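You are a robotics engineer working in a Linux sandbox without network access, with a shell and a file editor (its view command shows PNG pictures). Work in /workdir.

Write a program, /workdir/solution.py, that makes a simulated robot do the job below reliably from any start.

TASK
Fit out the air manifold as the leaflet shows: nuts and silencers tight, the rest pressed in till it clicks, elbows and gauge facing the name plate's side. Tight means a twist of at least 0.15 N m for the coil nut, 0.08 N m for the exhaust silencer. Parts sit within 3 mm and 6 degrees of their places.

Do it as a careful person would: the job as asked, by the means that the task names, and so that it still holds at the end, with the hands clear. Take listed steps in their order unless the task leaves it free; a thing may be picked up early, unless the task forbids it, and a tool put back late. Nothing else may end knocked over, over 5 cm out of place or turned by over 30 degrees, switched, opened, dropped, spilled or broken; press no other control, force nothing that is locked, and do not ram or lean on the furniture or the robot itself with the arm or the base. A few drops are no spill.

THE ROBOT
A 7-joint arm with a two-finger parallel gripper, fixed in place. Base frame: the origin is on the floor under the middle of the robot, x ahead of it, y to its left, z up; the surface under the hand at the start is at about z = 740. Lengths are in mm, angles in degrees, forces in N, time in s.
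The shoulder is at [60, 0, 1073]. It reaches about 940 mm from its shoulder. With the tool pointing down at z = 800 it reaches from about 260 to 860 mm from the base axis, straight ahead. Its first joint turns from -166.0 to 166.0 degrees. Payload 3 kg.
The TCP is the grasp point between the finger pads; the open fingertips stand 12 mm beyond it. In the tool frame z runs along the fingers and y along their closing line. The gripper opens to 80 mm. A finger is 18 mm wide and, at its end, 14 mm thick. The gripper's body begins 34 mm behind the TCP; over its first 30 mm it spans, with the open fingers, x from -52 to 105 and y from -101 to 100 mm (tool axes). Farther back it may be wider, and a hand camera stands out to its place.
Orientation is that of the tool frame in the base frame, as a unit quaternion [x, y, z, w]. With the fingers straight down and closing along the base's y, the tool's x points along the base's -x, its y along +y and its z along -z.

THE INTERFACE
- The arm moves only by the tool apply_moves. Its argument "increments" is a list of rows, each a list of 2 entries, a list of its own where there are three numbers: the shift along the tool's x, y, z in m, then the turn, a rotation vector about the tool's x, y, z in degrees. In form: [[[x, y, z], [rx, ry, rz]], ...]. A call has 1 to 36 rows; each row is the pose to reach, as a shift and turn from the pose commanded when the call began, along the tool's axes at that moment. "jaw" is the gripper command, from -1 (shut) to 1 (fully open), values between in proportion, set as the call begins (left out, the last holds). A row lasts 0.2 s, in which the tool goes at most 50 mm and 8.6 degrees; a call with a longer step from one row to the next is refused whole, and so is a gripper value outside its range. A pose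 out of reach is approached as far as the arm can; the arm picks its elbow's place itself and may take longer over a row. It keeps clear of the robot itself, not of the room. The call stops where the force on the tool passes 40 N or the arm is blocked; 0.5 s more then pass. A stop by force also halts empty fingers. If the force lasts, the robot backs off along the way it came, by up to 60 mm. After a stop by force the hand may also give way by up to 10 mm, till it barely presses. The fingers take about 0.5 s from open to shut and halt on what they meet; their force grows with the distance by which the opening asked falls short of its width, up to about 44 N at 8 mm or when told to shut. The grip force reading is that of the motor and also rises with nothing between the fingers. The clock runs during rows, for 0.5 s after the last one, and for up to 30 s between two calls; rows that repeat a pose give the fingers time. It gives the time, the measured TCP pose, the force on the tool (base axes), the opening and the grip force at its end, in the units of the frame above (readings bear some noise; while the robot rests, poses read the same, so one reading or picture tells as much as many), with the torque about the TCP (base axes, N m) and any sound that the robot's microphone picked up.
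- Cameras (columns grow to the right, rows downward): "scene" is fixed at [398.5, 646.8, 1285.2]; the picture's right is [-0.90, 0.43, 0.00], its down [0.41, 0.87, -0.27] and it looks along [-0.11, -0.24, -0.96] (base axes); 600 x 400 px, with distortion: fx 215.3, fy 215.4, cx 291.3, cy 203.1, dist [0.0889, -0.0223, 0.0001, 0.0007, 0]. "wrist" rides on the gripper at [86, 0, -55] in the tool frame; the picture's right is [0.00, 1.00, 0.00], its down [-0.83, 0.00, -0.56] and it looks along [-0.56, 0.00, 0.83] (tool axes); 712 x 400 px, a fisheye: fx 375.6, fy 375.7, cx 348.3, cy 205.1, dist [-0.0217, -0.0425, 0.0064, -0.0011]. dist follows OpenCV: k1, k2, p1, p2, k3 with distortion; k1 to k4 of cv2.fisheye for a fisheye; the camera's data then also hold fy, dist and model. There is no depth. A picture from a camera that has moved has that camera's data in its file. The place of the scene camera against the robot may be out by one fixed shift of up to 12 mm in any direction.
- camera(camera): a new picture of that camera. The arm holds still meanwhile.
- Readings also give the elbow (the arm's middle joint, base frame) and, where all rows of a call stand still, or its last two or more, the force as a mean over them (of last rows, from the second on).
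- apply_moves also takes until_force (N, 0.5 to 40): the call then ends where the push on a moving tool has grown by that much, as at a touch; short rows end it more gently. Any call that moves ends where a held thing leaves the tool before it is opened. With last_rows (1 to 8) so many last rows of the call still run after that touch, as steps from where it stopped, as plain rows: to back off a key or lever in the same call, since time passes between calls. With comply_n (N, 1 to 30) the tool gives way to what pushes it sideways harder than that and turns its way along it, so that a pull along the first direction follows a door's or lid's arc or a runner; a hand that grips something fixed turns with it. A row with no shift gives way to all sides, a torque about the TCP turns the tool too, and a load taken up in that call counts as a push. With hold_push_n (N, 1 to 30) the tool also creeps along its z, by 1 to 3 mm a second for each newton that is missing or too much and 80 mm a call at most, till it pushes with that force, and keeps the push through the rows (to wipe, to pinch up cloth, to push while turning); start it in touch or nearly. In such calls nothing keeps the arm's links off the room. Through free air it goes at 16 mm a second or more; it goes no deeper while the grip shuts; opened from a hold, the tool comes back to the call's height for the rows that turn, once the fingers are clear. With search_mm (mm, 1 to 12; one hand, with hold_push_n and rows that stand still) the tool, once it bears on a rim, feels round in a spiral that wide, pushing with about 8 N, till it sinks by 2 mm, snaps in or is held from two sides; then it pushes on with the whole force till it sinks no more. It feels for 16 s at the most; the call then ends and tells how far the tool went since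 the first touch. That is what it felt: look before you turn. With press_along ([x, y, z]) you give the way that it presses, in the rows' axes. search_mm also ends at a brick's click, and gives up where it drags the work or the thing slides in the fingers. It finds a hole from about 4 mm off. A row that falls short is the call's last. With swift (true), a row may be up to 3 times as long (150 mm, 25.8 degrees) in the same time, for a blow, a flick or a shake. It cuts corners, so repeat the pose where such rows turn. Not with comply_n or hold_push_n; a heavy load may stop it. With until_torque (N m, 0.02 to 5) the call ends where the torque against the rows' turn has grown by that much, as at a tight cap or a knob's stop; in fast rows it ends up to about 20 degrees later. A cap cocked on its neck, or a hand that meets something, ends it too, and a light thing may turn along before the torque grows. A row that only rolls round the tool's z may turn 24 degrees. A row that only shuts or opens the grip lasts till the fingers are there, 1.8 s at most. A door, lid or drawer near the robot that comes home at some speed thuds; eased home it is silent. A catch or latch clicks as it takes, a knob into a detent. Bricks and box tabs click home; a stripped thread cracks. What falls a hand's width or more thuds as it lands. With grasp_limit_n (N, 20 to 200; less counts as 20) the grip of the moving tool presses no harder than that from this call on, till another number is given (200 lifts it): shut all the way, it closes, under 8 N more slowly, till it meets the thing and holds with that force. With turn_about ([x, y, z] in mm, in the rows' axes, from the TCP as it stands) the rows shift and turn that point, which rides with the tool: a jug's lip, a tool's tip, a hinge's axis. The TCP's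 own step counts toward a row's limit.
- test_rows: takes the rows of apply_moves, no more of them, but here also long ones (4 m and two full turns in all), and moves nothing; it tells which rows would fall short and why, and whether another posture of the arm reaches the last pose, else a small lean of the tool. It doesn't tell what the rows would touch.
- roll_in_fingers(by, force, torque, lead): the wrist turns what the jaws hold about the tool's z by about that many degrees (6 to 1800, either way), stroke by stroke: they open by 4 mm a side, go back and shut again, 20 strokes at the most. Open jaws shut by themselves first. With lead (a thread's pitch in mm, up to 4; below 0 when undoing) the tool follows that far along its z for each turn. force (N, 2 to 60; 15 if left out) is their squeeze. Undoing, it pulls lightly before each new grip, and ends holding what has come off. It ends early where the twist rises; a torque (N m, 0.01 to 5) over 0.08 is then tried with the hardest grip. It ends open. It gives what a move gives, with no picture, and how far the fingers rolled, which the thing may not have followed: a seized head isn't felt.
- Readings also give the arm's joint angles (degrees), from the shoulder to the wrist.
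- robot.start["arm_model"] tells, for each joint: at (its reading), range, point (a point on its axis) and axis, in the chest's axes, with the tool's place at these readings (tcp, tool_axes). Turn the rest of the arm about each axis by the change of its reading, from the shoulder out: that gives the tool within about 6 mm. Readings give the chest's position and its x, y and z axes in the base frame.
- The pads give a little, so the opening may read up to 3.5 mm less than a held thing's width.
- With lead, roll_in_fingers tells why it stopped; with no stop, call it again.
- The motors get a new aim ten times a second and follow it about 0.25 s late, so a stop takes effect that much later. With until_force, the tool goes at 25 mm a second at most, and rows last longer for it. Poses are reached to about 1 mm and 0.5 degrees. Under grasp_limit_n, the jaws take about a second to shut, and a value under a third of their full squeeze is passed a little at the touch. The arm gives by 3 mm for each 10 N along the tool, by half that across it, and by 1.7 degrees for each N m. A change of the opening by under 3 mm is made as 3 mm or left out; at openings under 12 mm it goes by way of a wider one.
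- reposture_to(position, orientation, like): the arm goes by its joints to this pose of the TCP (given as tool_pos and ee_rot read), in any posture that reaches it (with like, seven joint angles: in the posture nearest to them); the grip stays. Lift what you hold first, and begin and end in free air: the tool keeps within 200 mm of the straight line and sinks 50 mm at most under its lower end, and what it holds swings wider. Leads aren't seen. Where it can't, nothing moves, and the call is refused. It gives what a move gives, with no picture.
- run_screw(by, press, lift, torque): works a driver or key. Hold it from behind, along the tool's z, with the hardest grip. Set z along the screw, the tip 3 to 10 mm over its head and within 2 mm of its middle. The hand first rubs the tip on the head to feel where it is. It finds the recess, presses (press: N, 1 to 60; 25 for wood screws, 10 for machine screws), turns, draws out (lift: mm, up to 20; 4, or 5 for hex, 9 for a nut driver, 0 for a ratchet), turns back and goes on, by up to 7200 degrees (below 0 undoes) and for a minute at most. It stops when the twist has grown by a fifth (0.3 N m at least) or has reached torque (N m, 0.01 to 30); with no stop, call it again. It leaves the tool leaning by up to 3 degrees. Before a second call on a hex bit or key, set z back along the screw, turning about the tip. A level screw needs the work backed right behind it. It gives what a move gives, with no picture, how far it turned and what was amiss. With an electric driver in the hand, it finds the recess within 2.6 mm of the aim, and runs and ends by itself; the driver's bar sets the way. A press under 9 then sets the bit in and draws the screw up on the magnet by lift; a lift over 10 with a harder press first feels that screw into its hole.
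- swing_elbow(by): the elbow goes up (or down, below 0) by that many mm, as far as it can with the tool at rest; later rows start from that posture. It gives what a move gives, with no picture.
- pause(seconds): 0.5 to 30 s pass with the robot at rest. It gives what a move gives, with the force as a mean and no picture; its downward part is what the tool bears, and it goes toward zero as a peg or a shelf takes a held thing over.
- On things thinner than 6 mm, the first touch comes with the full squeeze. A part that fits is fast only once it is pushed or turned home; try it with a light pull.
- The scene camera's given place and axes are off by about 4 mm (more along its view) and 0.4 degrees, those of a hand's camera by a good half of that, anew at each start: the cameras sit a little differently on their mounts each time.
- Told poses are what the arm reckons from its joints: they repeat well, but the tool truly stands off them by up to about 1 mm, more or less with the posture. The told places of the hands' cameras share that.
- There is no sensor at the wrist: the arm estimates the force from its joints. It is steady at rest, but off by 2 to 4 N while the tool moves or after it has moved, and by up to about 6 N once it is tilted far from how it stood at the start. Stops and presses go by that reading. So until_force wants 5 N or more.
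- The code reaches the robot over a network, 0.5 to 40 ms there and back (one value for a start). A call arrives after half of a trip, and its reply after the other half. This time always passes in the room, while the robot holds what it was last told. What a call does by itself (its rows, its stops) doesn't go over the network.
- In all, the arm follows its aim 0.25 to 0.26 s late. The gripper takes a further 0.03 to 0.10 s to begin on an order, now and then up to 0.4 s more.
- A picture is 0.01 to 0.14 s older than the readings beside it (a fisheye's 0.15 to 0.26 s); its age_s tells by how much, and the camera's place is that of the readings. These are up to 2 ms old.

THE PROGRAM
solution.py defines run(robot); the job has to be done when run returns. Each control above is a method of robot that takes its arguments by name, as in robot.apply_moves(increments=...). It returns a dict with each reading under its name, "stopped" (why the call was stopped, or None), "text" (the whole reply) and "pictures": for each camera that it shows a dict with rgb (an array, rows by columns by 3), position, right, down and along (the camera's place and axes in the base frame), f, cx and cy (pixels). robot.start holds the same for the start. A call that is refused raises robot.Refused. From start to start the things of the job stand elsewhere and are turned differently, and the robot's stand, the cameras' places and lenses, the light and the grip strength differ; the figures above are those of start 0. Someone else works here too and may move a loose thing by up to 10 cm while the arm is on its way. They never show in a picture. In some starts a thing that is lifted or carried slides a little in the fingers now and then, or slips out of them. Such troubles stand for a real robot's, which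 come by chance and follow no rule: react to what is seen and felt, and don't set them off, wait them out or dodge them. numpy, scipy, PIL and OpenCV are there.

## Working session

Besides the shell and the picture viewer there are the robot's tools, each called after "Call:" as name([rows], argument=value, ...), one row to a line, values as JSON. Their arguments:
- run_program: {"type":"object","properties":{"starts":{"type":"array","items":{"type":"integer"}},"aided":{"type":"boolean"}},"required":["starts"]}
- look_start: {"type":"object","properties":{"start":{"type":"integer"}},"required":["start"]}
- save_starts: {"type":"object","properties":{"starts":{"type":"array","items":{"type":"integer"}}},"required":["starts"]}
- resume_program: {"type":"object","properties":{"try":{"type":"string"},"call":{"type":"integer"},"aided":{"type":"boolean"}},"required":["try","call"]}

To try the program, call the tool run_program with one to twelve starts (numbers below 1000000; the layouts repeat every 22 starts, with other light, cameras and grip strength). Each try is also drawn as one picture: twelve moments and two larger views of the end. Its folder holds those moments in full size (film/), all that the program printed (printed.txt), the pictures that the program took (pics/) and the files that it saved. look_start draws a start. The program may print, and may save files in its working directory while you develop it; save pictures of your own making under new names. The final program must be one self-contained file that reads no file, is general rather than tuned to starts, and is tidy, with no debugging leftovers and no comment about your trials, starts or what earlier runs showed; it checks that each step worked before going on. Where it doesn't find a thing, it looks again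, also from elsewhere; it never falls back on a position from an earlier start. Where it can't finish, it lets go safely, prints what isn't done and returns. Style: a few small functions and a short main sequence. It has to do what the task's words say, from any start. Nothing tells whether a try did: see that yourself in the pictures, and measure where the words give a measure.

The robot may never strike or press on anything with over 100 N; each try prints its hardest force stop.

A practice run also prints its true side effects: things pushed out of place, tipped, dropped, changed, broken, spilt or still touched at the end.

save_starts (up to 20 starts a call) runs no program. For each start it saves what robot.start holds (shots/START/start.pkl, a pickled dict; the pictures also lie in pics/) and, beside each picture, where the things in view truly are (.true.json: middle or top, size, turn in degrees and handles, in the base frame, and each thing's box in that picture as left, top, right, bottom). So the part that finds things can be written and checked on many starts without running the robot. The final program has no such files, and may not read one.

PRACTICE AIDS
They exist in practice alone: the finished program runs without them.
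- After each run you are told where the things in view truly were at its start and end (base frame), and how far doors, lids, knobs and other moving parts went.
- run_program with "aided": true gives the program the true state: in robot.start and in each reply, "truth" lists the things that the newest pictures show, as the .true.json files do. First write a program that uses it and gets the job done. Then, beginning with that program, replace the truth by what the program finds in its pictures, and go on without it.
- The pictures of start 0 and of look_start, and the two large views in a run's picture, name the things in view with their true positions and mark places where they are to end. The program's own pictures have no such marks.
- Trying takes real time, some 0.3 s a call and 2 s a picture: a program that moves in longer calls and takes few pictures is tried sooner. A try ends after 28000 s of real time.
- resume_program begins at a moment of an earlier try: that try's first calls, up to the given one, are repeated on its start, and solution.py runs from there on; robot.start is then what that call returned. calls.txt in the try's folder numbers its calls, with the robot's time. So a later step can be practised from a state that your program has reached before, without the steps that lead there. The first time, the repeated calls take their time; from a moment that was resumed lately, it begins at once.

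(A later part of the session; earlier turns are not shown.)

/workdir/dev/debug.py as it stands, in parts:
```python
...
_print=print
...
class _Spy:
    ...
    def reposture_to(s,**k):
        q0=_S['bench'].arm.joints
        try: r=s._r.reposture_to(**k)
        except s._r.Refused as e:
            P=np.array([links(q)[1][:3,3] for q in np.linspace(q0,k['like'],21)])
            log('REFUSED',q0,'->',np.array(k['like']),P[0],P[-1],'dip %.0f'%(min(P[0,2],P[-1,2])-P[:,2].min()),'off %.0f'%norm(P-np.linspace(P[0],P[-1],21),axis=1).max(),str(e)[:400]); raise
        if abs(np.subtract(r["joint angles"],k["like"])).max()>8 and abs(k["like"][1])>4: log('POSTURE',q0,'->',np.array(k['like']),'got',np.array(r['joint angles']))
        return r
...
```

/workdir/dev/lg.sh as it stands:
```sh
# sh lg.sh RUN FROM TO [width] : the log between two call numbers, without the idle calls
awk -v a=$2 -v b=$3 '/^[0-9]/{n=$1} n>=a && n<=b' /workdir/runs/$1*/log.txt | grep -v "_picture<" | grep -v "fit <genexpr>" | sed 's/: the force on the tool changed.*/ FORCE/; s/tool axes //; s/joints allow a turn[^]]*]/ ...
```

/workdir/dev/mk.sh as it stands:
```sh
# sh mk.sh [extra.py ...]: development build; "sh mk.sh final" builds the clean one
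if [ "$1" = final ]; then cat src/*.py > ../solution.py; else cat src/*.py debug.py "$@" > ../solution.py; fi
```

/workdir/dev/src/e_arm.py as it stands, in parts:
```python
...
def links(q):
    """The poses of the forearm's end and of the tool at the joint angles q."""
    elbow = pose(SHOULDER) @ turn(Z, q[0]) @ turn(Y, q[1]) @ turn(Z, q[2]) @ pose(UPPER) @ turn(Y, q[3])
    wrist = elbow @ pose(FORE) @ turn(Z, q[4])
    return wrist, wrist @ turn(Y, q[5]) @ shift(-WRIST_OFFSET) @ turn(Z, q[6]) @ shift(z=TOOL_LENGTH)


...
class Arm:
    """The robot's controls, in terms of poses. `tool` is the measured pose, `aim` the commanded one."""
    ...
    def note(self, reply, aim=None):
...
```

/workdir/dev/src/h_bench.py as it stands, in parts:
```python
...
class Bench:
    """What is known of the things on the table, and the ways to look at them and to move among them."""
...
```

```bash
cd /workdir/dev; echo 117; grep -B3 -A3 "could not be swung" ../runs/029_start117/log.txt | grep "^##" | cut -c1-420 | head -24; grep -c REFUSED ../runs/029_*/log.txt | tr '\n' ' '
```

```text
117
## REFUSED [ 60.9  10.3  -4.9 143.  121.  -23.7 -67.8] -> [ 48.1  -0.8  -2.5 142.   60.5  13.7 -67.8] [389.7 233.7 889.9] [457.5 361.3 981.4] dip 0 off 34 it found no way there; nothing moved
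## REFUSED [ 60.9  10.3  -4.9 143.  121.  -23.7 -67.8] -> [ 48.1  -0.8  -2.5 142.   60.5  13.7 -67.8] [389.7 233.7 889.9] [457.5 361.3 981.4] dip 0 off 34 it found no way there; nothing moved
## REFUSED [ 60.9  10.3  -4.9 143.  121.  -23.7 -67.8] -> [ 48.1  -0.8  -2.5 142.   60.5  13.7 -67.8] [389.7 233.7 889.9] [457.5 361.3 981.4] dip 0 off 34 it found no way there; nothing moved
## Trying again: the arm could not be swung over.
## REFUSED [ 60.9  10.3  -4.9 143.  121.  -23.7 -67.8] -> [  50.2   21.5    1.5  127.9   54.8   18.1 -126.4] [389.7 233.7 889.9] [432.5 448.7 861. ] dip 0 off 44 it found no way there; nothing moved
## REFUSED [ 60.9  10.3  -4.9 143.  121.  -23.7 -67.8] -> [ 48.1  -0.8  -2.5 142.   60.5  13.7 -67.8] [389.7 233.7 889.9] [457.5 361.3 981.4] dip 0 off 34 it found no way there; nothing moved
## REFUSED [ 60.9  10.3  -4.9 143.  121.  -23.7 -67.8] -> [ 48.1  -0.8  -2.5 142.   60.5  13.7 -67.8] [389.7 233.7 889.9] [457.5 361.3 981.4] dip 0 off 34 it found no way there; nothing moved
## REFUSED [ 60.9  10.3  -4.9 143.  121.  -23.7 -67.8] -> [ 48.1  -0.8  -2.5 142.   60.5  13.7 -67.8] [389.7 233.7 889.9] [457.5 361.3 981.4] dip 0 off 34 it found no way there; nothing moved
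## REFUSED [ 60.9  10.3  -4.9 143.  121.  -23.7 -67.8] -> [ 48.1  -0.8  -2.5 142.   60.5  13.7 -67.8] [389.7 233.7 889.9] [457.5 361.3 981.4] dip 0 off 34 it found no way there; nothing moved
## REFUSED [ 60.9  10.3  -4.9 143.  121.  -23.7 -67.8] -> [ 48.1  -0.8  -2.5 142.   60.5  13.7 -67.8] [389.7 233.7 889.9] [457.5 361.3 981.4] dip 0 off 34 it found no way there; nothing moved
## Trying again: the arm could not be swung over.
## REFUSED [ 60.9  10.3  -4.9 143.  121.  -23.7 -67.8] -> [  52.8   25.8    1.8  120.    55.6   21.8 -124.9] [389.7 233.7 889.9] [424.3 507.  865.8] dip 0 off 50 it found no way there; nothing moved
## REFUSED [ 60.9  10.3  -4.9 143.  121.  -23.7 -67.8] -> [ 48.1  -0.8  -2.5 142.   60.5  13.7 -67.8] [389.7 233.7 889.9] [457.5 361.3 981.4] dip 0 off 34 it found no way there; nothing moved
## REFUSED [ 60.9  10.3  -4.9 143.  121.  -23.7 -67.8] -> [ 48.1  -0.8  -2.5 142.   60.5  13.7 -67.8] [389.7 233.7 889.9] [457.5 361.3 981.4] dip 0 off 34 it found no way there; nothing moved
## REFUSED [ 60.9  10.3  -4.9 143.  121.  -23.7 -67.8] -> [ 48.1  -0.8  -2.5 142.   60.5  13.7 -67.8] [389.7 233.7 889.9] [457.5 361.3 981.4] dip 0 off 34 it found no way there; nothing moved
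## REFUSED [ 60.9  10.3  -4.9 143.  121.  -23.7 -67.8] -> [ 48.1  -0.8  -2.5 142.   60.5  13.7 -67.8] [389.7 233.7 889.9] [457.5 361.3 981.4] dip 0 off 34 it found no way there; nothing moved
## REFUSED [ 60.9  10.3  -4.9 143.  121.  -23.7 -67.8] -> [ 48.1  -0.8  -2.5 142.   60.5  13.7 -67.8] [389.7 233.7 889.9] [457.5 361.3 981.4] dip 0 off 34 it found no way there; nothing moved
## Trying again: the arm could not be swung over.
## REFUSED [ 60.9  10.3  -4.9 143.  121.  -23.7 -67.8] -> [  52.8   25.8    1.8  120.    55.6   21.8 -124.9] [389.7 233.7 889.9] [424.3 507.  865.8] dip 0 off 50 it found no way there; nothing moved
## REFUSED [ 60.9  10.3  -4.9 143.  121.  -23.7 -67.8] -> [ 48.1  -0.8  -2.5 142.   60.5  13.7 -67.8] [389.7 233.7 889.9] [457.5 361.3 981.4] dip 0 off 34 it found no way there; nothing moved
## REFUSED [ 60.9  10.3  -4.9 143.  121.  -23.7 -67.8] -> [ 48.1  -0.8  -2.5 142.   60.5  13.7 -67.8] [389.7 233.7 889.9] [457.5 361.3 981.4] dip 0 off 34 it found no way there; nothing moved
## REFUSED [ 60.9  10.3  -4.9 143.  121.  -23.7 -67.8] -> [ 48.1  -0.8  -2.5 142.   60.5  13.7 -67.8] [389.7 233.7 889.9] [457.5 361.3 981.4] dip 0 off 34 it found no way there; nothing moved
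## REFUSED [ 60.9  10.3  -4.9 143.  121.  -23.7 -67.8] -> [ 48.1  -0.8  -2.5 142.   60.5  13.7 -67.8] [389.7 233.7 889.9] [457.5 361.3 981.4] dip 0 off 34 it found no way there; nothing moved
## REFUSED [ 60.9  10.3  -4.9 143.  121.  -23.7 -67.8] -> [ 48.1  -0.8  -2.5 142.   60.5  13.7 -67.8] [389.7 233.7 889.9] [457.5 361.3 981.4] dip 0 off 34 it found no way there; nothing moved
../runs/029_start110/log.txt:1 ../runs/029_start111/log.txt:0 ../runs/029_start112/log.txt:1 ../runs/029_start113/log.txt:2 ../runs/029_start114/log.txt:2 ../runs/029_start115/log.txt:0 ../runs/029_start116/log.txt:1 ../runs/029_start117/log.txt:32 ../runs/029_start118/log.txt:0 ../runs/029_start119/log.txt:0 ../runs/029_start120/log.txt:0 
```

```bash
cd /workdir/dev; n=$(grep -n REFUSED ../runs/029_start117/log.txt | head -1 | cut -d: -f1); sed -n "$((n-16)),$((n+1))p" ../runs/029_start117/log.txt | cut -c1-200 | grep -v "fit sight"; echo ...; n=$(grep -n REFUSED ../runs/029_start117/log.txt | tail -1 | cut -d: -f1); sed -n "$((n+1)),$((n+10))p" ../runs/029_start117/log.txt | cut -c1-200; echo; grep -h REFUSED ../runs/02[679]_*/log.txt | sort -u | grep -v "^## REFUSED . 60.9" | cut -c12-215
```

```text
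902 t2353.8 _picture<look<seat_part [692.4, -65.7, 827.7] F[-0.4, 1.7, -0.6] gap 19.0 q7 -59 
## picture 903 seat_part
##   fit seat_part cap tool axes [ 0.1 -0.1  0.6] [ 0.1  0.2 -0.2] agree 0.63
##   presence seat_part cap [0.55, 0.88]
## MOVE cap [504.2 184.  747. ] -> rack [581.  409.7 760.5] w 14 lean 20 -70 cost 9.0 cpu 335
904 t2366.5 move<go_straight<travel [692.5, -65.8, 859.6] F[-0.7, 2.3, -1.0] gap 19.0 q7 -59 joints allow a turn about the tool's z of: [210.0, -180.0]
905 t2367.7 move<grip<travel [692.8, -65.9, 859.6] F[-0.4, 2.1, -1.1] gap 53.8 q7 -59 joints allow a turn about the tool's z of: [210.0, -180.0]
906 t2371.3 swing<<genexpr><travel [517.8, 192.7, 850.1] F[-0.2, 1.8, -1.6] gap 53.8 q7 -184 
907 t2373.8 move<go_straight<travel [517.8, 192.6, 801.8] F[-0.4, 2.1, -1.3] gap 53.8 q7 -183 joints allow a turn about the tool's z of: [340.0, -60.0]
908 t2374.8 _picture<look<take [517.7, 192.6, 801.9] F[-0.5, 2.0, -1.4] gap 53.8 q7 -183 
## picture 909 take
##   make_out cap [504.2 184.  740. ] -> ('same', array([ 0.1, -0.2, -0. ,  0. , -0. ,  0. ]))
910 t2377.4 move<take<take [517.7, 192.6, 801.9] F[-0.5, 2.1, -1.5] gap 23.9 q7 -183 joints allow a turn about the tool's z of: [340.0, -60.0]
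911 t2379.9 move<take<take [517.3, 192.1, 756.5] F[-1.1, 1.5, 0.3] gap 23.9 q7 -182 joints allow a turn about the tool's z of: [340.0, -60.0]
912 t2380.8 move<grip<take [517.3, 192.1, 756.6] F[-1.0, 1.3, 0.3] gap 12.5 q7 -182 joints allow a turn about the tool's z of: [340.0, -60.0]
913 t2382.6 move<go_straight<travel [517.5, 192.2, 850.0] F[-0.6, 2.3, -1.5] gap 12.5 q7 -184 joints allow a turn about the tool's z of: [340.0, -30.0]
## REFUSED [  15.3   21.6    8.5  122.7   -7.6   56.1 -183.8] -> [ 58.1  49.3  -4.4  89.5 -66.7  79.2 -42. ] [517.6 191.8 850. ] [574.2 416.5 850. ] dip 23 off 39 it found no way there; nothing moved
914 t2383.9 move<go_straight<travel [517.5, 192.5, 889.9] F[0.0, 2.6, -1.8] gap 12.5 q7 -185 joints allow a turn about the tool's z of: [350.0, -30.0]
...
## Trying again: the arm could not be swung over.
958 t2471.7 swing<<genexpr><travel [425.0, 423.3, 802.5] F[0.5, 1.5, 0.3] gap 12.5 q7 -119 
959 t2473.4 move<go_straight<travel [425.3, 423.0, 772.4] F[0.5, 1.9, 0.2] gap 12.5 q7 -122 joints allow a turn about the tool's z of: [250.0, -160.0]
960 t2475.2 move<lay_down<free_the_hand [424.9, 423.2, 757.6] F[0.8, 2.5, -1.3] gap 12.5 q7 -123 joints allow a turn about the tool's z of: [250.0, -160.0]
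961 t2476.1 move<grip<let_go [424.9, 423.2, 757.6] F[0.9, 2.5, -1.3] gap 17.4 q7 -123 joints allow a turn about the tool's z of: [250.0, -160.0]
962 t2477.6 move<let_go<lay_down [425.3, 422.7, 802.7] F[0.7, 2.4, -1.4] gap 17.4 q7 -118 joints allow a turn about the tool's z of: [240.0, -170.0]
963 t2486.1 move<grip<travel [425.3, 422.8, 802.5] F[0.7, 2.3, -1.2] gap 79.8 q7 -118 joints allow a turn about the tool's z of: [240.0, -170.0]
964 t2489.5 swing<<genexpr><travel [436.7, 471.9, 853.7] F[-1.2, 1.1, -1.5] gap 79.8 q7 -6 
965 t2490.5 _picture<look<look_down_at [436.7, 471.9, 853.9] F[-1.0, 1.2, -1.6] gap 79.8 q7 -6 
## picture 966 look_down_at

[   3.6    9.2    1.7  147.7   88.4   10.5 -112.7] -> [ 48.3  31.4   2.7 120.5  57.   81.2  26. ] [508.4  -6.5 849.3] [219.2 454.8 850. ] dip 16 off 125 it found no way there; nothing moved
[  15.3   21.6    8.5  122.7   -7.6   56.1 -183.8] -> [ 58.1  49.3  -4.4  89.5 -66.7  79.2 -42. ] [517.6 191.8 850. ] [574.2 416.5 850. ] dip 23 off 39 it found no way there; nothing moved
[  19.6   52.5    0.    56.5  -24.7   42.4 -136.5] -> [  7.7  42.9   1.2  67.9   1.6  65.1 -42.2] [ 889.5  262.3 1019.7] [816.8 120.5 989.1] dip 0 off 17 it found no way there; nothing moved
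[  19.7   52.9   -0.2   57.2  -24.9   41.3 -136.1] -> [  7.1  43.3   2.1  68.7   1.   63.9 -42. ] [ 889.1  263.2 1009.9] [817.1 119.9 979.2] dip 0 off 17 it found no way there; nothing moved
[  20.1   55.5   -1.3   58.4  -25.6   37.7 -134.3] -> [  7.5  45.7   1.4  70.4   0.8  60.1 -42.2] [889.4 263.3 969.3] [817.4 117.3 939.4] dip 0 off 18 it found no way there; nothing moved
[  20.4   58.6   -2.3   58.5  -26.1   34.6 -132.6] -> [  8.1  48.6   0.5  71.2   0.9  56.7 -42.3] [889.6 262.7 930.4] [817.8 114.9 900.3] dip 0 off 18 it found no way there; nothing moved
[  20.8   62.5   -3.4   57.4  -26.5   31.8 -131.2] -> [  8.7  52.1  -0.5  70.9   1.1  53.7 -42.6] [889.6 262.9 890.1] [818.3 112.8 860.4] dip 0 off 19 it found no way there; nothing moved
[  20.8   66.9   -0.7   66.1  -21.8   -3.2 -158.7] -> [  14.3   53.6    1.1   72.8   45.3   62.6 -115. ] [863.3 337.5 849.1] [748.8 292.5 850. ] dip 37 off 78 it found no way there; nothing moved
[  21.1   67.2   -4.3   54.7  -26.5   30.  -130.1] -> [  8.3  56.3  -0.1  69.5   0.7  51.1 -42.5] [889.4 263.3 850.1] [819.4 111.1 820.1] dip 0 off 20 it found no way there; nothing moved
[  32.5    8.4    0.6  146.5   55.3   37.3 -135.3] -> [ 45.1  31.6  10.2 119.3  80.4  58.3  34. ] [394.6 272.9 850.1] [274.8 545.8 850. ] dip 7 off 19 it found no way there; nothing moved
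[  39.3    3.8   20.4  151.7  -34.7   49.1 -206. ] -> [ 64.5  47.4  -2.1  92.9 -56.1  76.8 -39. ] [280.1 274.8 850.3] [474.3 467.1 821.1] dip 0 off 13 it found no way there; nothing moved
[  71.3   20.    13.5  125.8  -13.8   59.8 -187.8] -> [ 92.7  37.7  -2.9 108.3 -74.   68.3 -37. ] [122.8 460.8 850.3] [217.2 594.6 850. ] dip 15 off 27 it found no way there; nothing moved
[  83.1    8.4  -18.3  148.7   78.7   19.2 -116.2] -> [ 50.9  32.8   2.2 118.6  85.3  66.5  31. ] [270.8 392.6 850.5] [275.1 545.  850. ] dip 18 off 20 it found no way there; nothing moved
[ 108.8   13.5  -30.6  143.9  128.2   -0.6 -110.6] -> [ 83.8  35.8 -11.9 108.7  94.7  40.4 -30.8] [235.8 386.5 849.6] [206.7 658.2 845.4] dip 0 off 32 it found no way there; nothing moved
[ 161.8   21.  -101.1  160.7 -140.7   -5.9 -175. ] -> [ 133.2   37.7  -53.2  121.5  -96.1   39.9 -107.5] [213.6 245.3 850.3] [249.4 604.  932.9] dip 0 off 58 it found no way there; nothing moved
[ 22.7  53.8   0.2  50.5  35.2  64.2 102.2] -> [ 64.2  34.   -1.1  78.1 -28.1  89.  -51. ] [ 792.2  400.8 1019.3] [ 438.4  535.8 1020. ] dip 31 off 59 it found no way there; nothing moved
[ 22.7  54.    0.3  51.4  35.4  63.3 101.5] -> [ 65.6  34.4  -3.1  78.9 -27.1  87.6 -51. ] [ 792.1  400.6 1010.1] [ 438.4  535.8 1010. ] dip 31 off 60 it found no way there; nothing moved
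[ 74.9  67.8  -6.9  50.4 -23.4  44.6  64.1] -> [ 98.2  55.2  -2.9  74.3 -51.9  84.6 -47. ] [374.1 792.2 848.8] [148.3 675.3 850. ] dip 26 off 32 it found no way there; nothing moved
[ 85.7  59.1  -5.5  64.  -22.5  44.7  69.8] -> [ 97.9  53.2  -6.   80.9 -64.9  72.8 -49. ] [210.9 801.4 850.5] [182.3 700.9 850. ] dip 23 off 26 it found no way there; nothing moved
[ 90.1  48.8   0.8  74.5  22.6  49.4 -76.1] -> [57.1 60.7  8.1 70.  69.4 71.9 53. ] [ 11.2 775.7 889.9] [251.2 734.  850. ] dip 7 off 23 it found no way there; nothing moved
[ 91.9  59.8  -4.5  66.  -25.5  32.2  55.1] -> [101.6  54.3  -4.   76.8 -58.4  75.3 -51. ] [ 96.  835.6 849.5] [111.1 708.9 850. ] dip 29 off 31 it found no way there; nothing moved
[ 97.2  13.2  -6.1 143.9  10.6  -1.8  -7.1] -> [103.3  44.6  -7.9  90.2 -62.4  74.2 -48. ] [ 69.9 543.4 889.4] [145.9 672.  890. ] dip 57 off 78 it found no way there; nothing moved
[22.7 61.5  1.5 54.9 38.2 53.9 94.7] -> [ 63.5  42.3  -1.   83.3 -29.   76.8 -45. ] [791.9 399.4 889.2] [438.4 535.8 890. ] dip 28 off 61 it found no way there; nothing moved
[22.8 55.7  0.6 53.9 36.4 59.6 99. ] -> [ 65.1  36.5  -2.7  81.3 -27.5  83.6 -49. ] [792.5 400.5 970.3] [438.4 535.8 970. ] dip 30 off 61 it found no way there; nothing moved
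[22.8 58.4  1.  54.7 37.3 56.6 96.8] -> [ 64.4  39.1  -2.   82.7 -28.1  80.  -47. ] [792.9 400.4 930.2] [438.4 535.8 930. ] dip 29 off 61 it found no way there; nothing moved
[22.8 66.   1.8 52.4 38.7 52.2 93.4] -> [ 64.6  45.9  -2.8  83.2 -28.3  73.4 -44. ] [792.3 400.7 849.6] [438.4 535.8 850. ] dip 28 off 61 it found no way there; nothing moved
```

```bash
cd /workdir/dev; sh lg.sh 029_start112 327 400 170 | grep -v "swing<\|fit sight\|grip<travel" | head -60
```

```text
## picture 331 take
##   make_out nut [ 661.7 -372.6  740. ] -> ('same', ([ 1. ,  0.2, -0. , -0. ,  0. ,  1.5]))
##   make_out coil [ 473.5 -337.8  740. ] -> ('same', ([ 0.5,  0.1, -0. , -0. ,  0. ,  0.1]))
332 t837.3 move<take<take [455.7, -334.0, 812.2] F[-0.8, -0.2, 2.2] gap 40.0 q7 -132 
333 t839.7 move<take<take [456.4, -334.0, 774.8] F[-0.8, 1.9, 4.1] gap 40.0 q7 -136  | stopped in row 9 FORCE
## Trying again: the hand met something on its way to the coil.
334 t843.1 move<go_straight<travel [455.5, -333.9, 805.0] F[-1.6, 0.3, 1.1] gap 40.0 q7 -133 
## picture 338 look_down_at
##   make_out coil [ 474.1 -337.7  740. ] -> ('coil', ([ 473.6, -337.9,  754. ]), ([-1., -0., -0.]))
## MOVE coil [ 473.6 -337.9  754. ] -> table [ 415.1 -282.8  740. ] w 30 lean 30 -60 cost 6.5 cpu 155
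## picture 342 take
##   make_out coil [ 473.6 -337.9  740. ] -> ('same', ([ 0.6, -0.2, -0. ,  0. ,  0. , -0.2]))
343 t861.9 move<take<take [455.6, -334.2, 811.9] F[-1.7, 0.6, 2.9] gap 40.0 q7 -132 
344 t864.6 move<take<take [456.5, -334.6, 774.7] F[-1.1, 1.0, 2.6] gap 39.8 q7 -136  | stopped in row 10 FORCE
## Trying again: the hand met something on its way to the coil.
345 t867.9 move<go_straight<travel [455.5, -333.9, 804.3] F[-1.9, 0.4, 3.0] gap 40.0 q7 -133 
## picture 349 look_down_at
##   make_out coil [ 474.1 -338.   740. ] -> ('coil', ([ 473.9, -338.1,  754. ]), ([-1., -0., -0.]))
## MOVE coil [ 473.9 -338.1  754. ] -> table [ 415.  -362.8  740. ] w 30 lean 30 -60 cost 6.9 cpu 163
## picture 353 take
##   make_out coil [ 473.9 -338.1  740. ] -> ('same', ([ 0.3,  0.1, -0. ,  0. ,  0. , -0. ]))
354 t885.9 move<take<take [455.8, -334.1, 812.0] F[-0.6, 0.8, 1.1] gap 40.0 q7 -133 
355 t888.5 move<take<take [456.5, -334.2, 774.8] F[-0.7, 0.7, 3.1] gap 40.0 q7 -137  | stopped in row 10 FORCE
## Trying again: the hand met something on its way to the coil.
356 t891.9 move<go_straight<travel [456.1, -333.9, 804.6] F[-0.9, -0.5, 1.1] gap 40.0 q7 -134 
## picture 360 look_down_at
##   make_out coil [ 474.2 -338.1  740. ] -> ('coil', ([ 474.1, -337.9,  754. ]), ([-1., -0., -0.]))
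## MOVE coil [ 474.1 -337.9  754. ] -> table [ 428.1 -290.3  740. ] w 30 lean 30 -60 cost 6.7 cpu 172
## picture 364 take
##   make_out coil [ 474.1 -337.9  740. ] -> ('same', ([ 0.2, -0.2, -0. ,  0. ,  0. , -0.1]))
365 t910.4 move<take<take [456.0, -333.8, 811.3] F[-2.5, 0.8, 2.2] gap 40.0 q7 -133 
366 t913.0 move<take<take [456.1, -335.2, 774.3] F[-1.3, 0.1, 2.5] gap 39.8 q7 -137  | stopped in row 10 FORCE
## Trying again: the hand met something on its way to the coil.
367 t916.4 move<go_straight<travel [456.0, -334.0, 803.8] F[-2.1, -1.4, 1.8] gap 40.0 q7 -134 
## picture 371 look_down_at
##   make_out coil [ 474.3 -338.2  740. ] -> ('coil', ([ 474.4, -338.3,  754. ]), ([-1., -0., -0.]))
## MOVE coil [ 474.4 -338.3  754. ] -> table [ 475.1 -322.9  740. ] w 30 lean 30 -60 cost 6.7 cpu 180
## picture 375 take
##   make_out coil [ 474.4 -338.3  740. ] -> ('same', ([ 0.2, -0.1, -0. ,  0. ,  0. , -0.1]))
376 t934.3 move<take<take [456.3, -334.4, 811.5] F[-0.9, 0.5, 3.0] gap 40.0 q7 -133 
377 t937.2 move<take<take [456.3, -334.9, 756.9] F[-0.6, -0.4, 0.9] gap 40.0 q7 -138 
378 t938.1 move<grip<take [456.3, -335.0, 756.8] F[-0.7, -0.5, 0.9] gap 30.2 q7 -138 
379 t940.1 move<go_straight<travel [456.5, -334.4, 889.6] F[-0.7, 0.6, 0.2] gap 30.2 q7 -124 
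381 t947.5 move<go_straight<travel [477.9, -323.6, 782.0] F[0.5, 0.0, -1.5] gap 29.9 q7 -21 
382 t949.2 move<lay_down<fit_part [478.2, -323.4, 768.6] F[-0.6, 2.3, 2.8] gap 29.9 q7 -20 
383 t950.9 move<grip<let_go [478.2, -323.4, 768.5] F[0.2, 1.6, -0.7] gap 35.1 q7 -20 
384 t952.4 move<let_go<lay_down [477.8, -323.0, 812.7] F[1.9, 0.3, -2.9] gap 35.1 q7 -22 
## picture 388 look_down_at
##   make_out coil [ 475.5 -338.   740. ] -> ('coil', ([ 475.5, -338. ,  756. ]), ([ 0., -0.,  1.]))
## MOVE coil [ 475.5 -338.   756. ] -> block [578.7  55.2 773.5] w 28 lean 0 0 cost 1.9 cpu 184
## picture 392 take
##   make_out coil [ 475.5 -338.   740. ] -> ('same', ([-0. , -0.2, -0. ,  0. , -0. , -0. ]))
393 t964.6 move<take<take [475.8, -322.6, 810.5] F[-0.5, 0.4, 1.0] gap 38.0 q7 51 
394 t967.1 move<take<take [476.0, -323.4, 764.7] F[-1.7, 0.6, 2.9] gap 38.0 q7 50 
395 t968.0 move<grip<take [476.0, -323.4, 764.8] F[-1.5, 0.5, 2.9] gap 28.1 q7 50 
396 t969.2 move<go_straight<travel [475.2, -323.2, 815.5] F[-0.3, 0.8, -0.9] gap 28.1 q7 51 
398 t972.5 move<go_straight<travel [579.1, 55.8, 849.2] F[0.5, 0.6, 0.4] gap 28.1 q7 6 
## picture 400 sight
```

```bash
cd /workdir/dev; sh lg.sh 029_start117 914 958 250 | uniq -f2 | awk '!(/REFUSED/ && seen[$0]++)' | head -40; grep -h POSTURE ../runs/02[679]_*/log.txt | cut -c12-200 | head -40
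```

```text
914 t2383.9 move<go_straight<travel [517.5, 192.5, 889.9] F[0.0, 2.6, -1.8] gap 12.5 q7 -185 
915 t2385.5 swing<<genexpr><travel [477.6, 175.4, 1014.8] F[0.2, 1.9, -0.5] gap 12.5 q7 -184 
916 t2389.5 swing<<genexpr><travel [412.8, 285.3, 1014.2] F[-0.5, 1.4, -1.0] gap 12.5 q7 -45 
917 t2391.8 swing<<genexpr><travel [573.7, 416.7, 889.7] F[-1.2, 1.9, -0.4] gap 12.5 q7 -45 
918 t2395.9 move<go_straight<travel [574.5, 416.4, 801.4] F[-1.4, 3.1, -1.2] gap 12.5 q7 -40 
## picture 920 sight
##   fit sight cap [0.2 0.3 0.2] [ 0. -0.  0.] agree 0.73
##   fit sight rack [-0.1 -0.1 -0.4] [ 0.1 -0.  -0. ] agree 0.81
921 t2397.9 move<insert<stand_in_rack [573.9, 416.4, 795.7] F[-1.5, 3.1, -0.6] gap 12.5 q7 -40 
922 t2399.8 move<insert<stand_in_rack [574.2, 417.3, 776.6] F[-0.4, 3.3, -1.2] gap 12.5 q7 -39 
923 t2400.7 move<grip<let_go [574.2, 417.3, 776.7] F[-0.5, 3.2, -1.2] gap 18.5 q7 -39 
924 t2402.2 move<let_go<stand_in_rack [573.8, 417.2, 821.8] F[-2.2, 1.8, -0.7] gap 18.5 q7 -41 
## MOVE cap [580.7 410.1 761.5] -> block [700.3  -1.7 774. ] w 14 lean 0 0 cost 8.5 cpu 339
925 t2403.8 move<go_straight<travel [573.8, 417.2, 849.9] F[-1.1, 2.5, 0.3] gap 18.5 q7 -43 
926 t2404.8 move<grip<travel [573.9, 417.4, 850.2] F[-0.9, 2.0, 0.1] gap 53.6 q7 -43 
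927 t2407.0 swing<<genexpr><travel [580.8, 410.2, 850.7] F[0.2, 2.9, -1.3] gap 53.6 q7 -46 
928 t2408.9 move<go_straight<travel [580.1, 410.1, 814.9] F[-0.7, 2.1, -0.4] gap 53.6 q7 -46 
## picture 930 take
##   make_out cap [580.7 410.1 760.5] -> ('same', ([-0.2,  0.3, -1.2,  0.2,  0. ,  0.4]))
931 t2412.6 move<take<take [580.1, 410.1, 815.2] F[-0.5, 2.0, -0.3] gap 23.4 q7 -46 
932 t2414.7 move<take<take [580.7, 410.5, 778.2] F[-0.7, 1.9, -0.1] gap 23.4 q7 -46 
933 t2415.6 move<grip<take [580.8, 410.6, 778.4] F[-0.7, 1.9, 0.4] gap 12.7 q7 -46 
934 t2417.5 move<go_straight<travel [580.9, 410.0, 890.2] F[-1.0, 1.9, -1.5] gap 12.7 q7 -46 
935 t2419.4 swing<<genexpr><travel [701.0, -2.1, 847.1] F[-0.9, 2.1, -0.6] gap 12.7 q7 -53 
936 t2421.1 move<go_straight<travel [701.0, -1.5, 817.2] F[-0.7, 1.8, -1.6] gap 12.7 q7 -53 
## picture 938 sight
##   fit sight cap [-1.3 -0.3  0.1] [0.1 0.1 0. ] agree 0.66
##   fit sight cap [-1.6 -0.3  0.3] [0.1 1.4 0. ] agree 0.73
##   fit sight cap [ 0.1 -0.3  0.8] [ 0.1 -2.8  0. ] agree 0.17
##   fit sight cap [ 3.  -0.2 -0.4] [0.3 0.2 0. ] agree 0.68
##   fit sight cap [ 1.7  0.4 -0. ] [ 0.   7.6 -0. ] agree 0.25
##   fit sight block [ 0.  -0.   0.1] [-0.   0.   0.2] agree 0.46
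939 t2423.4 move<insert<seat_part [700.0, -2.6, 812.6] F[-1.6, 1.4, -0.8] gap 12.7 q7 -53 
940 t2425.1 move<insert<seat_part [700.4, -1.8, 804.0] F[-0.5, 3.8, -1.5] gap 12.7 q7 -53  | stopped in row 6 FORCE
941 t2433.4 push<insert<seat_part [700.0, -2.5, 793.4] F[-0.2, 3.5, -0.7] gap 12.7 q7 -53  | went: [-0.4, -0.6, 0.0] | stopped in row 8: it sank and bears again, or is held from two sides
942 t2435.5 push<press_home<seat_part [700.6, -1.8, 791.9] F[-8.7, 5.2, 17.2] gap 12.7 q7 -53  | heard: snap
943 t2437.3 move<grip<let_go [700.6, -1.9, 791.9] F[-0.1, 2.7, -1.5] gap 18.7 q7 -53 
944 t2438.8 move<let_go<seat_part [699.2, -2.1, 827.6] F[-0.7, 1.0, -0.5] gap 18.7 q7 -53 
## picture 946 seat_part
##   fit seat_part cap [0.2 0.1 0.3] [-0.2  0.1  0.2] agree 0.59
[ 62.5  -8.5 -24.7 130.7  -8.3  65.3 -10. ] -> [110.7   0.4  -3.7 123.    0.   76.6   0. ] got [ 90.4   0.3  16.5 123.2   0.   76.3  -0.1]
[ 53.6   0.6 -10.5 122.8   0.3  76.8   0. ] -> [ 14.7   0.4  -3.7 123.    0.   76.6   0. ] got [ 35.4   0.4 -24.4 123.    0.4  76.7   0. ]
[ 35.4   0.4 -24.4 123.    0.3  76.7   0. ] -> [-17.3   0.4  -3.7 123.    0.   76.6   0. ] got [ 17.2   0.4 -38.2 123.1   0.2  76.5   0. ]
[ 17.2   0.4 -38.2 123.1   0.2  76.5   0. ] -> [-16.1   0.4 -20.9 123.1   0.1  76.5   0. ] got [  8.2   0.7 -45.3 122.9   0.3  76.7  -0.2]
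[  8.2   0.7 -45.3 122.9   0.3  76.7  -0.2] -> [-49.3   0.4  -3.7 123.    0.   76.6   0. ] got [ -0.6   0.6 -52.5 123.    0.5  76.7  -0.5]
[  35.2    0.     2.7  128.1    0.2   51.8 -147.5] -> [  0.4   0.    1.4 128.1   0.1  51.9 -70.8] got [ 15.6   0.  -13.8 128.   -0.1  52.1 -70.9]
[ 15.6   0.  -13.8 128.   -0.1  52.1 -70.9] -> [-34.4   0.    0.  128.    0.   52.    6. ] got [ -3.9  -0.1 -30.6 128.1   0.1  52.    5.7]
[  1.9  -0.1   0.1 128.1   0.1  51.7  -7.1] -> [ 28.7   0.    0.  128.    0.   52.   92. ] got [ 15.2   0.1  13.6 127.7  -0.4  52.3  92.3]
[ 72.8  -8.2   0.6 132.2   0.3  66.2  19.7] -> [110.7   0.4  -3.7 123.    0.   76.6   0. ] got [ 87.2   0.2  19.7 123.2   0.   76.4  -0.2]
[ 87.2   0.2  19.7 123.2   0.   76.4  -0.2] -> [ 78.7   0.4  -3.7 123.    0.   76.6   0. ] got [ 68.6   0.5   6.1 122.9   0.2  76.7  -0.2]
[ 50.8   0.2  -7.7 123.2   0.2  76.3   0. ] -> [ 14.7   0.4  -3.7 123.    0.   76.6   0. ] got [ 32.8   0.3 -21.7 123.1   0.1  76.7   0.1]
[ 32.9   0.3 -21.7 123.1   0.   76.7   0.1] -> [-17.3   0.4  -3.7 123.    0.   76.6   0. ] got [ 14.8   0.4 -35.8 123.    0.2  76.6  -0.5]
[ 14.8   0.4 -35.8 123.    0.2  76.6  -0.4] -> [-17.3   0.4 -19.7 123.    0.1  76.6  -0.2] got [  5.9   0.4 -43.  123.1   0.5  76.7  -0.6]
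[  5.9   0.4 -43.  123.1   0.5  76.7  -0.6] -> [-49.3   0.4  -3.7 123.    0.   76.6   0. ] got [ -2.8   0.5 -50.2 123.1   0.3  76.6  -0.4]
[ 53.9 -10.    0.  130.3   0.3  69.7   0.3] -> [110.7   0.4  -3.7 123.    0.   76.6   0. ] got [ 96.7   0.6  10.5 122.8  -0.4  76.8   0.1]
[ 77.4   0.5  -2.4 122.9   0.1  76.8  -0.2] -> [ 46.7   0.4  -3.7 123.    0.   76.6   0. ] got [ 58.8   0.3 -15.9 123.1   0.1  76.5   0.2]
[ 58.9   0.4 -15.9 123.1   0.1  76.5  -0.1] -> [ 14.7   0.4  -3.7 123.    0.   76.6   0. ] got [ 40.3   0.5 -29.5 123.    0.3  76.7  -0.4]
[ 40.4   0.5 -29.5 123.    0.3  76.7  -0.4] -> [-17.3   0.4  -3.7 123.    0.   76.6   0. ] got [ 21.7   0.7 -43.  122.9   0.6  76.9  -0.5]
[ 21.8   0.6 -42.9 122.9   0.5  76.9  -0.5] -> [-13.8   0.5 -23.3 123.    0.3  76.7  -0.2] got [ 12.7   0.7 -49.9 123.    0.8  76.7  -0.6]
[ 12.7   0.7 -49.9 123.    0.8  76.7  -0.6] -> [-49.3   0.4  -3.7 123.    0.   76.6   0. ] got [  3.8   0.7 -57.  123.1   0.7  76.5  -0.8]
[ 52.7 -10.2   0.1 132.8   0.3  67.3  -0.8] -> [110.7   0.4  -3.7 123.    0.   76.6   0. ] got [ 95.7   0.4  11.3 123.    0.   76.7   0.2]
[ 76.5   0.4  -1.6 122.9   0.1  76.8  -0.2] -> [ 46.7   0.4  -3.7 123.    0.   76.6   0. ] got [ 58.    0.5 -15.1 122.9   0.1  76.8   0.1]
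[ 58.1   0.5 -15.1 122.9   0.   76.7   0. ] -> [ 14.7   0.4  -3.7 123.    0.   76.6   0. ] got [ 39.6   0.4 -28.7 123.    0.1  76.6  -0.2]
[ 39.6   0.5 -28.7 122.9   0.2  76.7  -0.2] -> [-17.3   0.4  -3.7 123.    0.   76.6   0. ] got [ 21.1   0.5 -42.2 123.    0.3  76.6   0. ]
[ 21.1   0.5 -42.2 123.    0.2  76.6   0. ] -> [-14.1   0.4 -22.9 123.    0.1  76.6   0. ] got [ 12.    0.6 -49.2 122.9   0.5  76.7  -0.6]
[ 12.    0.6 -49.2 122.9   0.5  76.7  -0.6] -> [-49.3   0.4  -3.7 123.    0.   76.6   0. ] got [  3.1   0.7 -56.2 123.    0.6  76.6  -0.6]
[ 71.9  -6.5  14.1 136.    2.1  50.3  84.5] -> [110.7   0.4  -3.7 123.    0.   76.6   0. ] got [ 82.1   0.3  25.  123.2  -0.1  76.5  -0.1]
[ 82.1   0.2  24.9 123.2  -0.1  76.4   0. ] -> [ 78.7   0.4  -3.7 123.    0.   76.6   0. ] got [ 64.1   0.4  11.1 122.9  -0.1  76.9   0.3]
[ 46.4   0.5  -3.2 122.8   0.   76.9   0.1] -> [ 14.7   0.4  -3.7 123.    0.   76.6   0. ] got [ 28.6   0.4 -17.6 123.    0.1  76.8  -0.1]
[ 28.7   0.4 -17.5 123.    0.2  76.8   0. ] -> [-17.3   0.4  -3.7 123.    0.   76.6   0. ] got [ 10.8   0.6 -32.  122.8   0.5  76.8  -0.4]
[ 10.8   0.6 -32.  122.9   0.5  76.8  -0.4] -> [-19.3   0.5 -17.8 123.    0.3  76.7  -0.2] got [  2.2   0.5 -39.2 123.    0.3  76.8  -0.2]
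[  2.2   0.5 -39.2 123.    0.3  76.8  -0.2] -> [-49.3   0.4  -3.7 123.    0.   76.6   0. ] got [ -6.4   0.6 -46.6 123.1   0.2  76.6  -0.2]
[ 72.1  31.1  -0.9 102.2   0.8  46.9 -44.4] -> [ 40.2  -3.1  -2.3 153.8  -5.4  30.4 -69. ] got [ 48.3  -3.1 -10.6 153.5  -6.2  30.8 -68.6]
[ 83.2   0.5  -8.1 122.9  -0.1  76.8   0.1] -> [ 46.7   0.4  -3.7 123.    0.   76.6   0. ] got [ 64.3   0.3 -21.3 123.1   0.1  76.5   0. ]
[ 64.3   0.3 -21.2 123.1   0.   76.5   0. ] -> [ 14.7   0.4  -3.7 123.    0.   76.6   0. ] got [ 45.5   0.4 -34.4 123.1   0.3  76.4  -0.1]
[ 45.5   0.3 -34.4 123.2   0.3  76.4  -0.1] -> [ 14.1   0.3 -19.  123.1   0.2  76.5  -0.1] got [ 36.    0.5 -40.9 123.    0.3  76.6   0.1]
[ 36.    0.5 -40.9 123.    0.3  76.6   0.1] -> [-17.3   0.4  -3.7 123.    0.   76.6   0. ] got [ 26.4   0.6 -47.6 123.    0.7  76.6  -0.5]
[ 26.5   0.6 -47.6 123.    0.6  76.6  -0.5] -> [-11.4   0.5 -25.6 123.    0.3  76.6  -0.2] got [ 17.2   0.6 -54.3 123.    0.7  76.6  -0.5]
[ 17.2   0.6 -54.3 123.    0.7  76.6  -0.5] -> [-49.3   0.4  -3.7 123.    0.   76.6   0. ] got [  8.2   0.5 -61.3 123.2   0.5  76.4  -0.5]
[  16.9   46.5    3.9   87.2   -3.8   46.3 -172.6] -> [ 34.3  21.6   1.  123.8  -2.1  33.5 -84.3] got [  23.5   36.9    2.8  101.2   -3.    41.6 -138.6]
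```

```bash
cd /workdir/dev; sh lg.sh 029_start117 947 958 260 | awk '!(/REFUSED/ && seen[$0]++)' | head -30; sh lg.sh 029_start117 966 1000 200 | grep "^##" | grep -v "fit sight" | head
```

```text
947 t2448.3 move<go_straight<travel [699.7, -1.7, 860.0] F[-0.3, 2.0, -0.9] gap 18.7 q7 -53 
948 t2449.4 move<grip<travel [699.9, -1.7, 859.9] F[-0.3, 1.9, -1.1] gap 53.8 q7 -53 
949 t2451.2 swing<<genexpr><travel [596.7, 252.9, 856.8] F[0.8, 1.9, -0.2] gap 53.8 q7 -46 
950 t2453.1 swing<<genexpr><travel [389.0, 234.1, 850.2] F[1.0, 1.9, -1.7] gap 53.8 q7 -39 
951 t2455.6 move<go_straight<travel [389.5, 233.9, 801.9] F[-0.7, 1.2, 1.0] gap 53.8 q7 -3 
## picture 953 take
##   make_out cap [405.7 233.5 740. ] -> ('same', ([ 0.9,  0.2, -0. ,  0. ,  0. ,  0.4]))
954 t2459.4 move<take<take [390.3, 234.0, 802.0] F[-0.7, 1.6, 0.9] gap 23.9 q7 -3 
955 t2461.9 move<take<take [390.4, 234.1, 756.5] F[-1.0, 2.4, -0.9] gap 23.9 q7 7 
956 t2462.8 move<grip<take [390.5, 234.1, 756.4] F[-1.2, 2.4, -0.7] gap 12.5 q7 7 
957 t2464.9 move<go_straight<travel [390.0, 234.3, 890.2] F[-0.9, 1.3, -0.7] gap 12.5 q7 -68 
## REFUSED [ 60.9  10.3  -4.9 143.  121.  -23.7 -67.8] -> [ 59.8  21.1  -4.9 126.3  59.5   9.6 -60.5] [389.7 233.7 889.9] [447.8 470.2 891. ] dip 0 off 36 it found no way there; nothing moved
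## REFUSED [ 60.9  10.3  -4.9 143.  121.  -23.7 -67.8] -> [ 48.1  -0.8  -2.5 142.   60.5  13.7 -67.8] [389.7 233.7 889.9] [457.5 361.3 981.4] dip 0 off 34 it found no way there; nothing moved
## Trying again: the arm could not be swung over.
## REFUSED [ 60.9  10.3  -4.9 143.  121.  -23.7 -67.8] -> [  50.2   21.5    1.5  127.9   54.8   18.1 -126.4] [389.7 233.7 889.9] [432.5 448.7 861. ] dip 0 off 44 it found no way there; nothing moved
## Trying again: the arm could not be swung over.
## REFUSED [ 60.9  10.3  -4.9 143.  121.  -23.7 -67.8] -> [  52.8   25.8    1.8  120.    55.6   21.8 -124.9] [389.7 233.7 889.9] [424.3 507.  865.8] dip 0 off 50 it found no way there; nothing moved
## Trying again: the arm could not be swung over.
## Trying again: the arm could not be swung over.
958 t2471.7 swing<<genexpr><travel [425.0, 423.3, 802.5] F[0.5, 1.5, 0.3] gap 12.5 q7 -119 
## picture 970 take
##   make_out cap [416.6 436.1 740. ] -> ('same', ([-0.3,  1.2, -0. , -0. , -0. , -0.9]))
## picture 979 sight
## MOVE cap [580.7 409.9 761.2] -> block [707.7  61.8 773.9] w 14 lean 0 0 cost 9.0 cpu 374
## picture 989 take
##   make_out cap [580.7 409.9 760.2] -> ('same', ([-0.4,  0.4, -1.1,  0.1,  0. ,  0.8]))
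## picture 998 sight
```

```bash
cd /workdir/dev; cat > /tmp/x_sw.py <<'F'


def run(robot):
    bench=Bench(Arm(robot)); arm=bench.arm
    _print('start',arm.joints,arm.tool[:3,3],links(arm.joints)[1][:3,3])
    def go(q,like=True):
        T=links(q)[1]
        try:
            r=robot.reposture_to(position=T[:3,3].tolist(),orientation=Rotation.from_matrix(T[:3,:3]).as_quat().tolist(),**({'like':q.tolist()} if like else {}))
        except robot.Refused as e:
            _print('  refused',q,str(e)[:60]); return False
        arm.note(r,T); _print('  went',q,'got',arm.joints,r['t'],r['stopped']); return True
    q0=arm.joints.copy(); home=np.array([35.3,-12,0,141,0,51,-67.8])
    for rep in range(2):
        for k in range(8):
            if abs(home-arm.joints).max()<8: break
            for f in (1,0.5,0.33,0.25,0.125,0.06):
                if go(arm.joints+f*(home-arm.joints)): break
            else:
                _print('stuck'); break
        _print('back')
        for f in (0.25,0.33,0.5,1): go(arm.joints+f*(q0-arm.joints))
        if rep==0:
            for j,d in ((5,20),(5,40),(4,-20),(4,-40),(6,40),(6,-40),(0,-20),(1,-10)):
                q=q0.copy(); q[j]+=d
                if links(q)[1][2,3]>850 and go(q): go(q0)
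            break
F
sh mk.sh /tmp/x_sw.py; sed -n 955,959p ../runs/029_start117/calls.txt
```

```text
955 2461.9 s apply_moves
956 2462.8 s apply_moves
957 2464.9 s apply_moves
958 2471.7 s reposture_to
959 2473.4 s apply_moves
```

Call:
resume_program(try="029_start117", call=957)

```text
start 117: the program ran to its end; ended at 2495 s after 27 calls; force stops 0; side effects: air blank1 is still touched; picture: runs/030_start117/film.png
truly, at the start (base frame, mm): manifold block middle [675.0, -14.0, 777.0], turned 84.0 degrees; solenoid coil middle [440.0, 18.0, 756.0], turned 82.0 degrees; solenoid coil middle [758.0, -218.0, 756.0], turned -4.0 degrees; solenoid coil middle [505.0, -81.0, 756.0], turned 50.0 degrees; coil nut middle [422.0, -230.0, 746.0], turned 136.0 degrees; coil plug middle [499.0, -229.0, 753.0], turned -35.0 degrees; elbow fitting middle [795.0, 281.0, 747.0], turned 106.0 degrees; blanking cap middle [505.0, 184.0, 747.0], turned -147.0 degrees; coil nut middle [811.0, -259.0, 746.0], turned 112.0 degrees; coil plug middle [583.0, -446.0, 753.0], turned 75.0 degrees; elbow fitting middle [699.0, 347.0, 747.0], turned -94.0 degrees; blanking cap middle [406.0, 234.0, 747.0], turned -2.0 degrees; coil nut middle [779.0, -66.0, 746.0], turned -16.0 degrees; coil plug middle [572.0, -327.0, 753.0], turned -18.0 degrees; elbow fitting middle [536.0, 108.0, 747.0], turned 12.0 degrees; blanking cap middle [399.0, 65.0, 747.0], turned -151.0 degrees
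truly, at the end (base frame, mm): manifold block middle [673.0, -15.0, 777.0], turned 84.0 degrees; solenoid coil middle [651.0, 52.0, 790.0], turned 84.0 degrees; solenoid coil middle [638.0, -75.0, 790.0], turned 84.0 degrees; solenoid coil middle [644.0, -11.0, 790.0], turned 84.0 degrees; coil nut middle [652.0, -77.0, 812.0], turned -121.0 degrees; coil plug middle [625.0, -9.0, 798.0], turned 84.0 degrees; elbow fitting middle [705.0, -34.0, 779.0], turned 83.0 degrees; blanking cap middle [701.0, -2.0, 775.0], turned 102.0 degrees; coil nut middle [659.0, -13.0, 812.0], turned -163.0 degrees; coil plug middle [632.0, 54.0, 798.0], turned 84.0 degrees; elbow fitting middle [712.0, 29.0, 779.0], turned 84.0 degrees; blanking cap middle [405.0, 234.0, 879.0], turned -3.0 degrees; coil nut middle [666.0, 50.0, 812.0], turned 67.0 degrees; coil plug middle [618.0, -73.0, 798.0], turned 84.0 degrees; elbow fitting middle [698.0, -98.0, 779.0], turned 84.0 degrees; blanking cap middle [694.0, -65.0, 775.0], turned 94.0 degrees
] it found no way there; nothing moved
  went [ 44.8  -3.5  -1.8 141.6  45.9  23.  -68.3] got [ 51.8  -3.7  -8.6 141.8  45.7  22.4 -68.3] 2463.5 None
  went [ 35.3 -12.    0.  141.    0.   51.  -67.8] got [ 35.8 -12.1  -0.6 141.   -0.2  51.  -67.6] 2465.2 None
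back
  went [ 42.   -6.5  -1.6 141.4  30.3  32.3 -67.9] got [ 41.4  -6.4  -1.1 141.2  29.9  32.6 -67.5] 2466.7 None
  went [ 47.7  -0.9  -2.3 141.7  60.2  14.  -67.9] got [ 45.   -0.8   0.5 141.7  59.6  14.1 -67.4] 2468.1 None
  went [ 52.8   4.8  -2.  142.2  90.7  -4.8 -68.1] got [ 47.    4.8   3.9 142.6  88.6  -5.4 -66.2] 2469.5 None
  went [ 60.6  10.4  -4.6 142.7 121.7 -23.8 -68.8] got [ 55.6  10.3   0.7 143.2 119.7 -24.5 -67. ] 2470.9 None
  went [ 60.6  10.4  -4.6 142.7 121.7  -3.8 -68.8] got [ 64.9  10.4  -8.9 143.  121.7  -3.  -68.4] 2472.1 None
  went [ 60.6  10.4  -4.6 142.7 121.7 -23.8 -68.8] got [ 60.5  10.4  -4.6 142.8 121.3 -23.8 -68.4] 2473.3 None
  went [ 60.6  10.4  -4.6 142.7 121.7  16.2 -68.8] got [ 56.2  10.4  -0.3 142.6 122.   15.8 -69.9] 2474.9 None
  went [ 60.6  10.4  -4.6 142.7 121.7 -23.8 -68.8] got [ 57.   10.5  -1.  142.5 121.5 -24.6 -68.8] 2476.6 None
  went [ 60.6  10.4  -4.6 142.7 101.7 -23.8 -68.8] got [ 59.1  10.5  -3.2 142.3 102.6 -24.  -70.1] 2477.7 None
  went [ 60.6  10.4  -4.6 142.7 121.7 -23.8 -68.8] got [ 56.8  10.2  -0.5 143.4 119.2 -24.2 -66.3] 2478.9 None
  went [ 60.6  10.4  -4.6 142.7  81.7 -23.8 -68.8] got [ 59.4  10.3  -3.4 142.6  82.1 -24.  -69.6] 2480.5 None
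  went [ 60.6  10.4  -4.6 142.7 121.7 -23.8 -68.8] got [ 55.6  10.3   0.7 143.3 119.3 -24.5 -66.5] 2482.1 None
  went [ 60.6  10.4  -4.6 142.7 121.7 -23.8 -28.8] got [ 59.9  10.2  -4.  142.8 121.6 -23.8 -28.8] 2483.7 None
  went [ 60.6  10.4  -4.6 142.7 121.7 -23.8 -68.8] got [ 57.6  10.3  -1.4 143.1 120.2 -24.2 -67.4] 2485.3 None
  went [  60.6   10.4   -4.6  142.7  121.7  -23.8 -108.8] got [  56.1   10.2    0.3  143.2  119.6  -24.4 -107. ] 2487.0 None
  went [ 60.6  10.4  -4.6 142.7 121.7 -23.8 -68.8] got [ 60.4  10.4  -4.4 142.7 121.7 -23.8 -68.6] 2488.6 None
  went [ 40.6  10.4  -4.6 142.7 121.7 -23.8 -68.8] got [ 46.   10.9 -10.4 141.8 124.8 -23.3 -71.8] 2490.6 None
  went [ 60.6  10.4  -4.6 142.7 121.7 -23.8 -68.8] got [ 56.   10.2   0.  143.  120.3 -24.2 -67.6] 2492.4 None
  went [ 60.6   0.4  -4.6 142.7 121.7 -23.8 -68.8] got [ 55.2   0.6   0.9 142.3 122.4 -24.3 -69.5] 2494.2 None
  went [ 60.6  10.4  -4.6 142.7 121.7 -23.8 -68.8] got [ 54.7  10.3   1.7 143.1 119.8 -24.7 -66.9] 2495.1 None
```

```bash
head -8 /workdir/runs/030_start117/printed.txt | cut -c1-200
```

```text
start [ 60.6  10.4  -4.6 142.7 121.7 -23.8 -68.8] [389.5 234.3 890.1] [389.2 234.6 889.8]
  refused [ 35.3 -12.    0.  141.    0.   51.  -67.8] it found no way there; nothing moved
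  refused [ 48.   -0.8  -2.3 141.8  60.9  13.6 -68.3] it found no way there; nothing moved
  refused [ 52.3   3.   -3.1 142.1  81.5   0.9 -68.5] it found no way there; nothing moved
  went [ 54.3   4.8  -3.4 142.3  91.3  -5.1 -68.5] got [ 54.4   4.9  -3.5 142.1  91.8  -5.1 -68.9] 2461.5 None
  refused [ 35.3 -12.    0.  141.    0.   51.  -67.8] it found no way there; nothing moved
  went [ 44.8  -3.5  -1.8 141.6  45.9  23.  -68.3] got [ 51.8  -3.7  -8.6 141.8  45.7  22.4 -68.3] 2463.5 None
  went [ 35.3 -12.    0.  141.    0.   51.  -67.8] got [ 35.8 -12.1  -0.6 141.   -0.2  51.  -67.6] 2465.2 None
```

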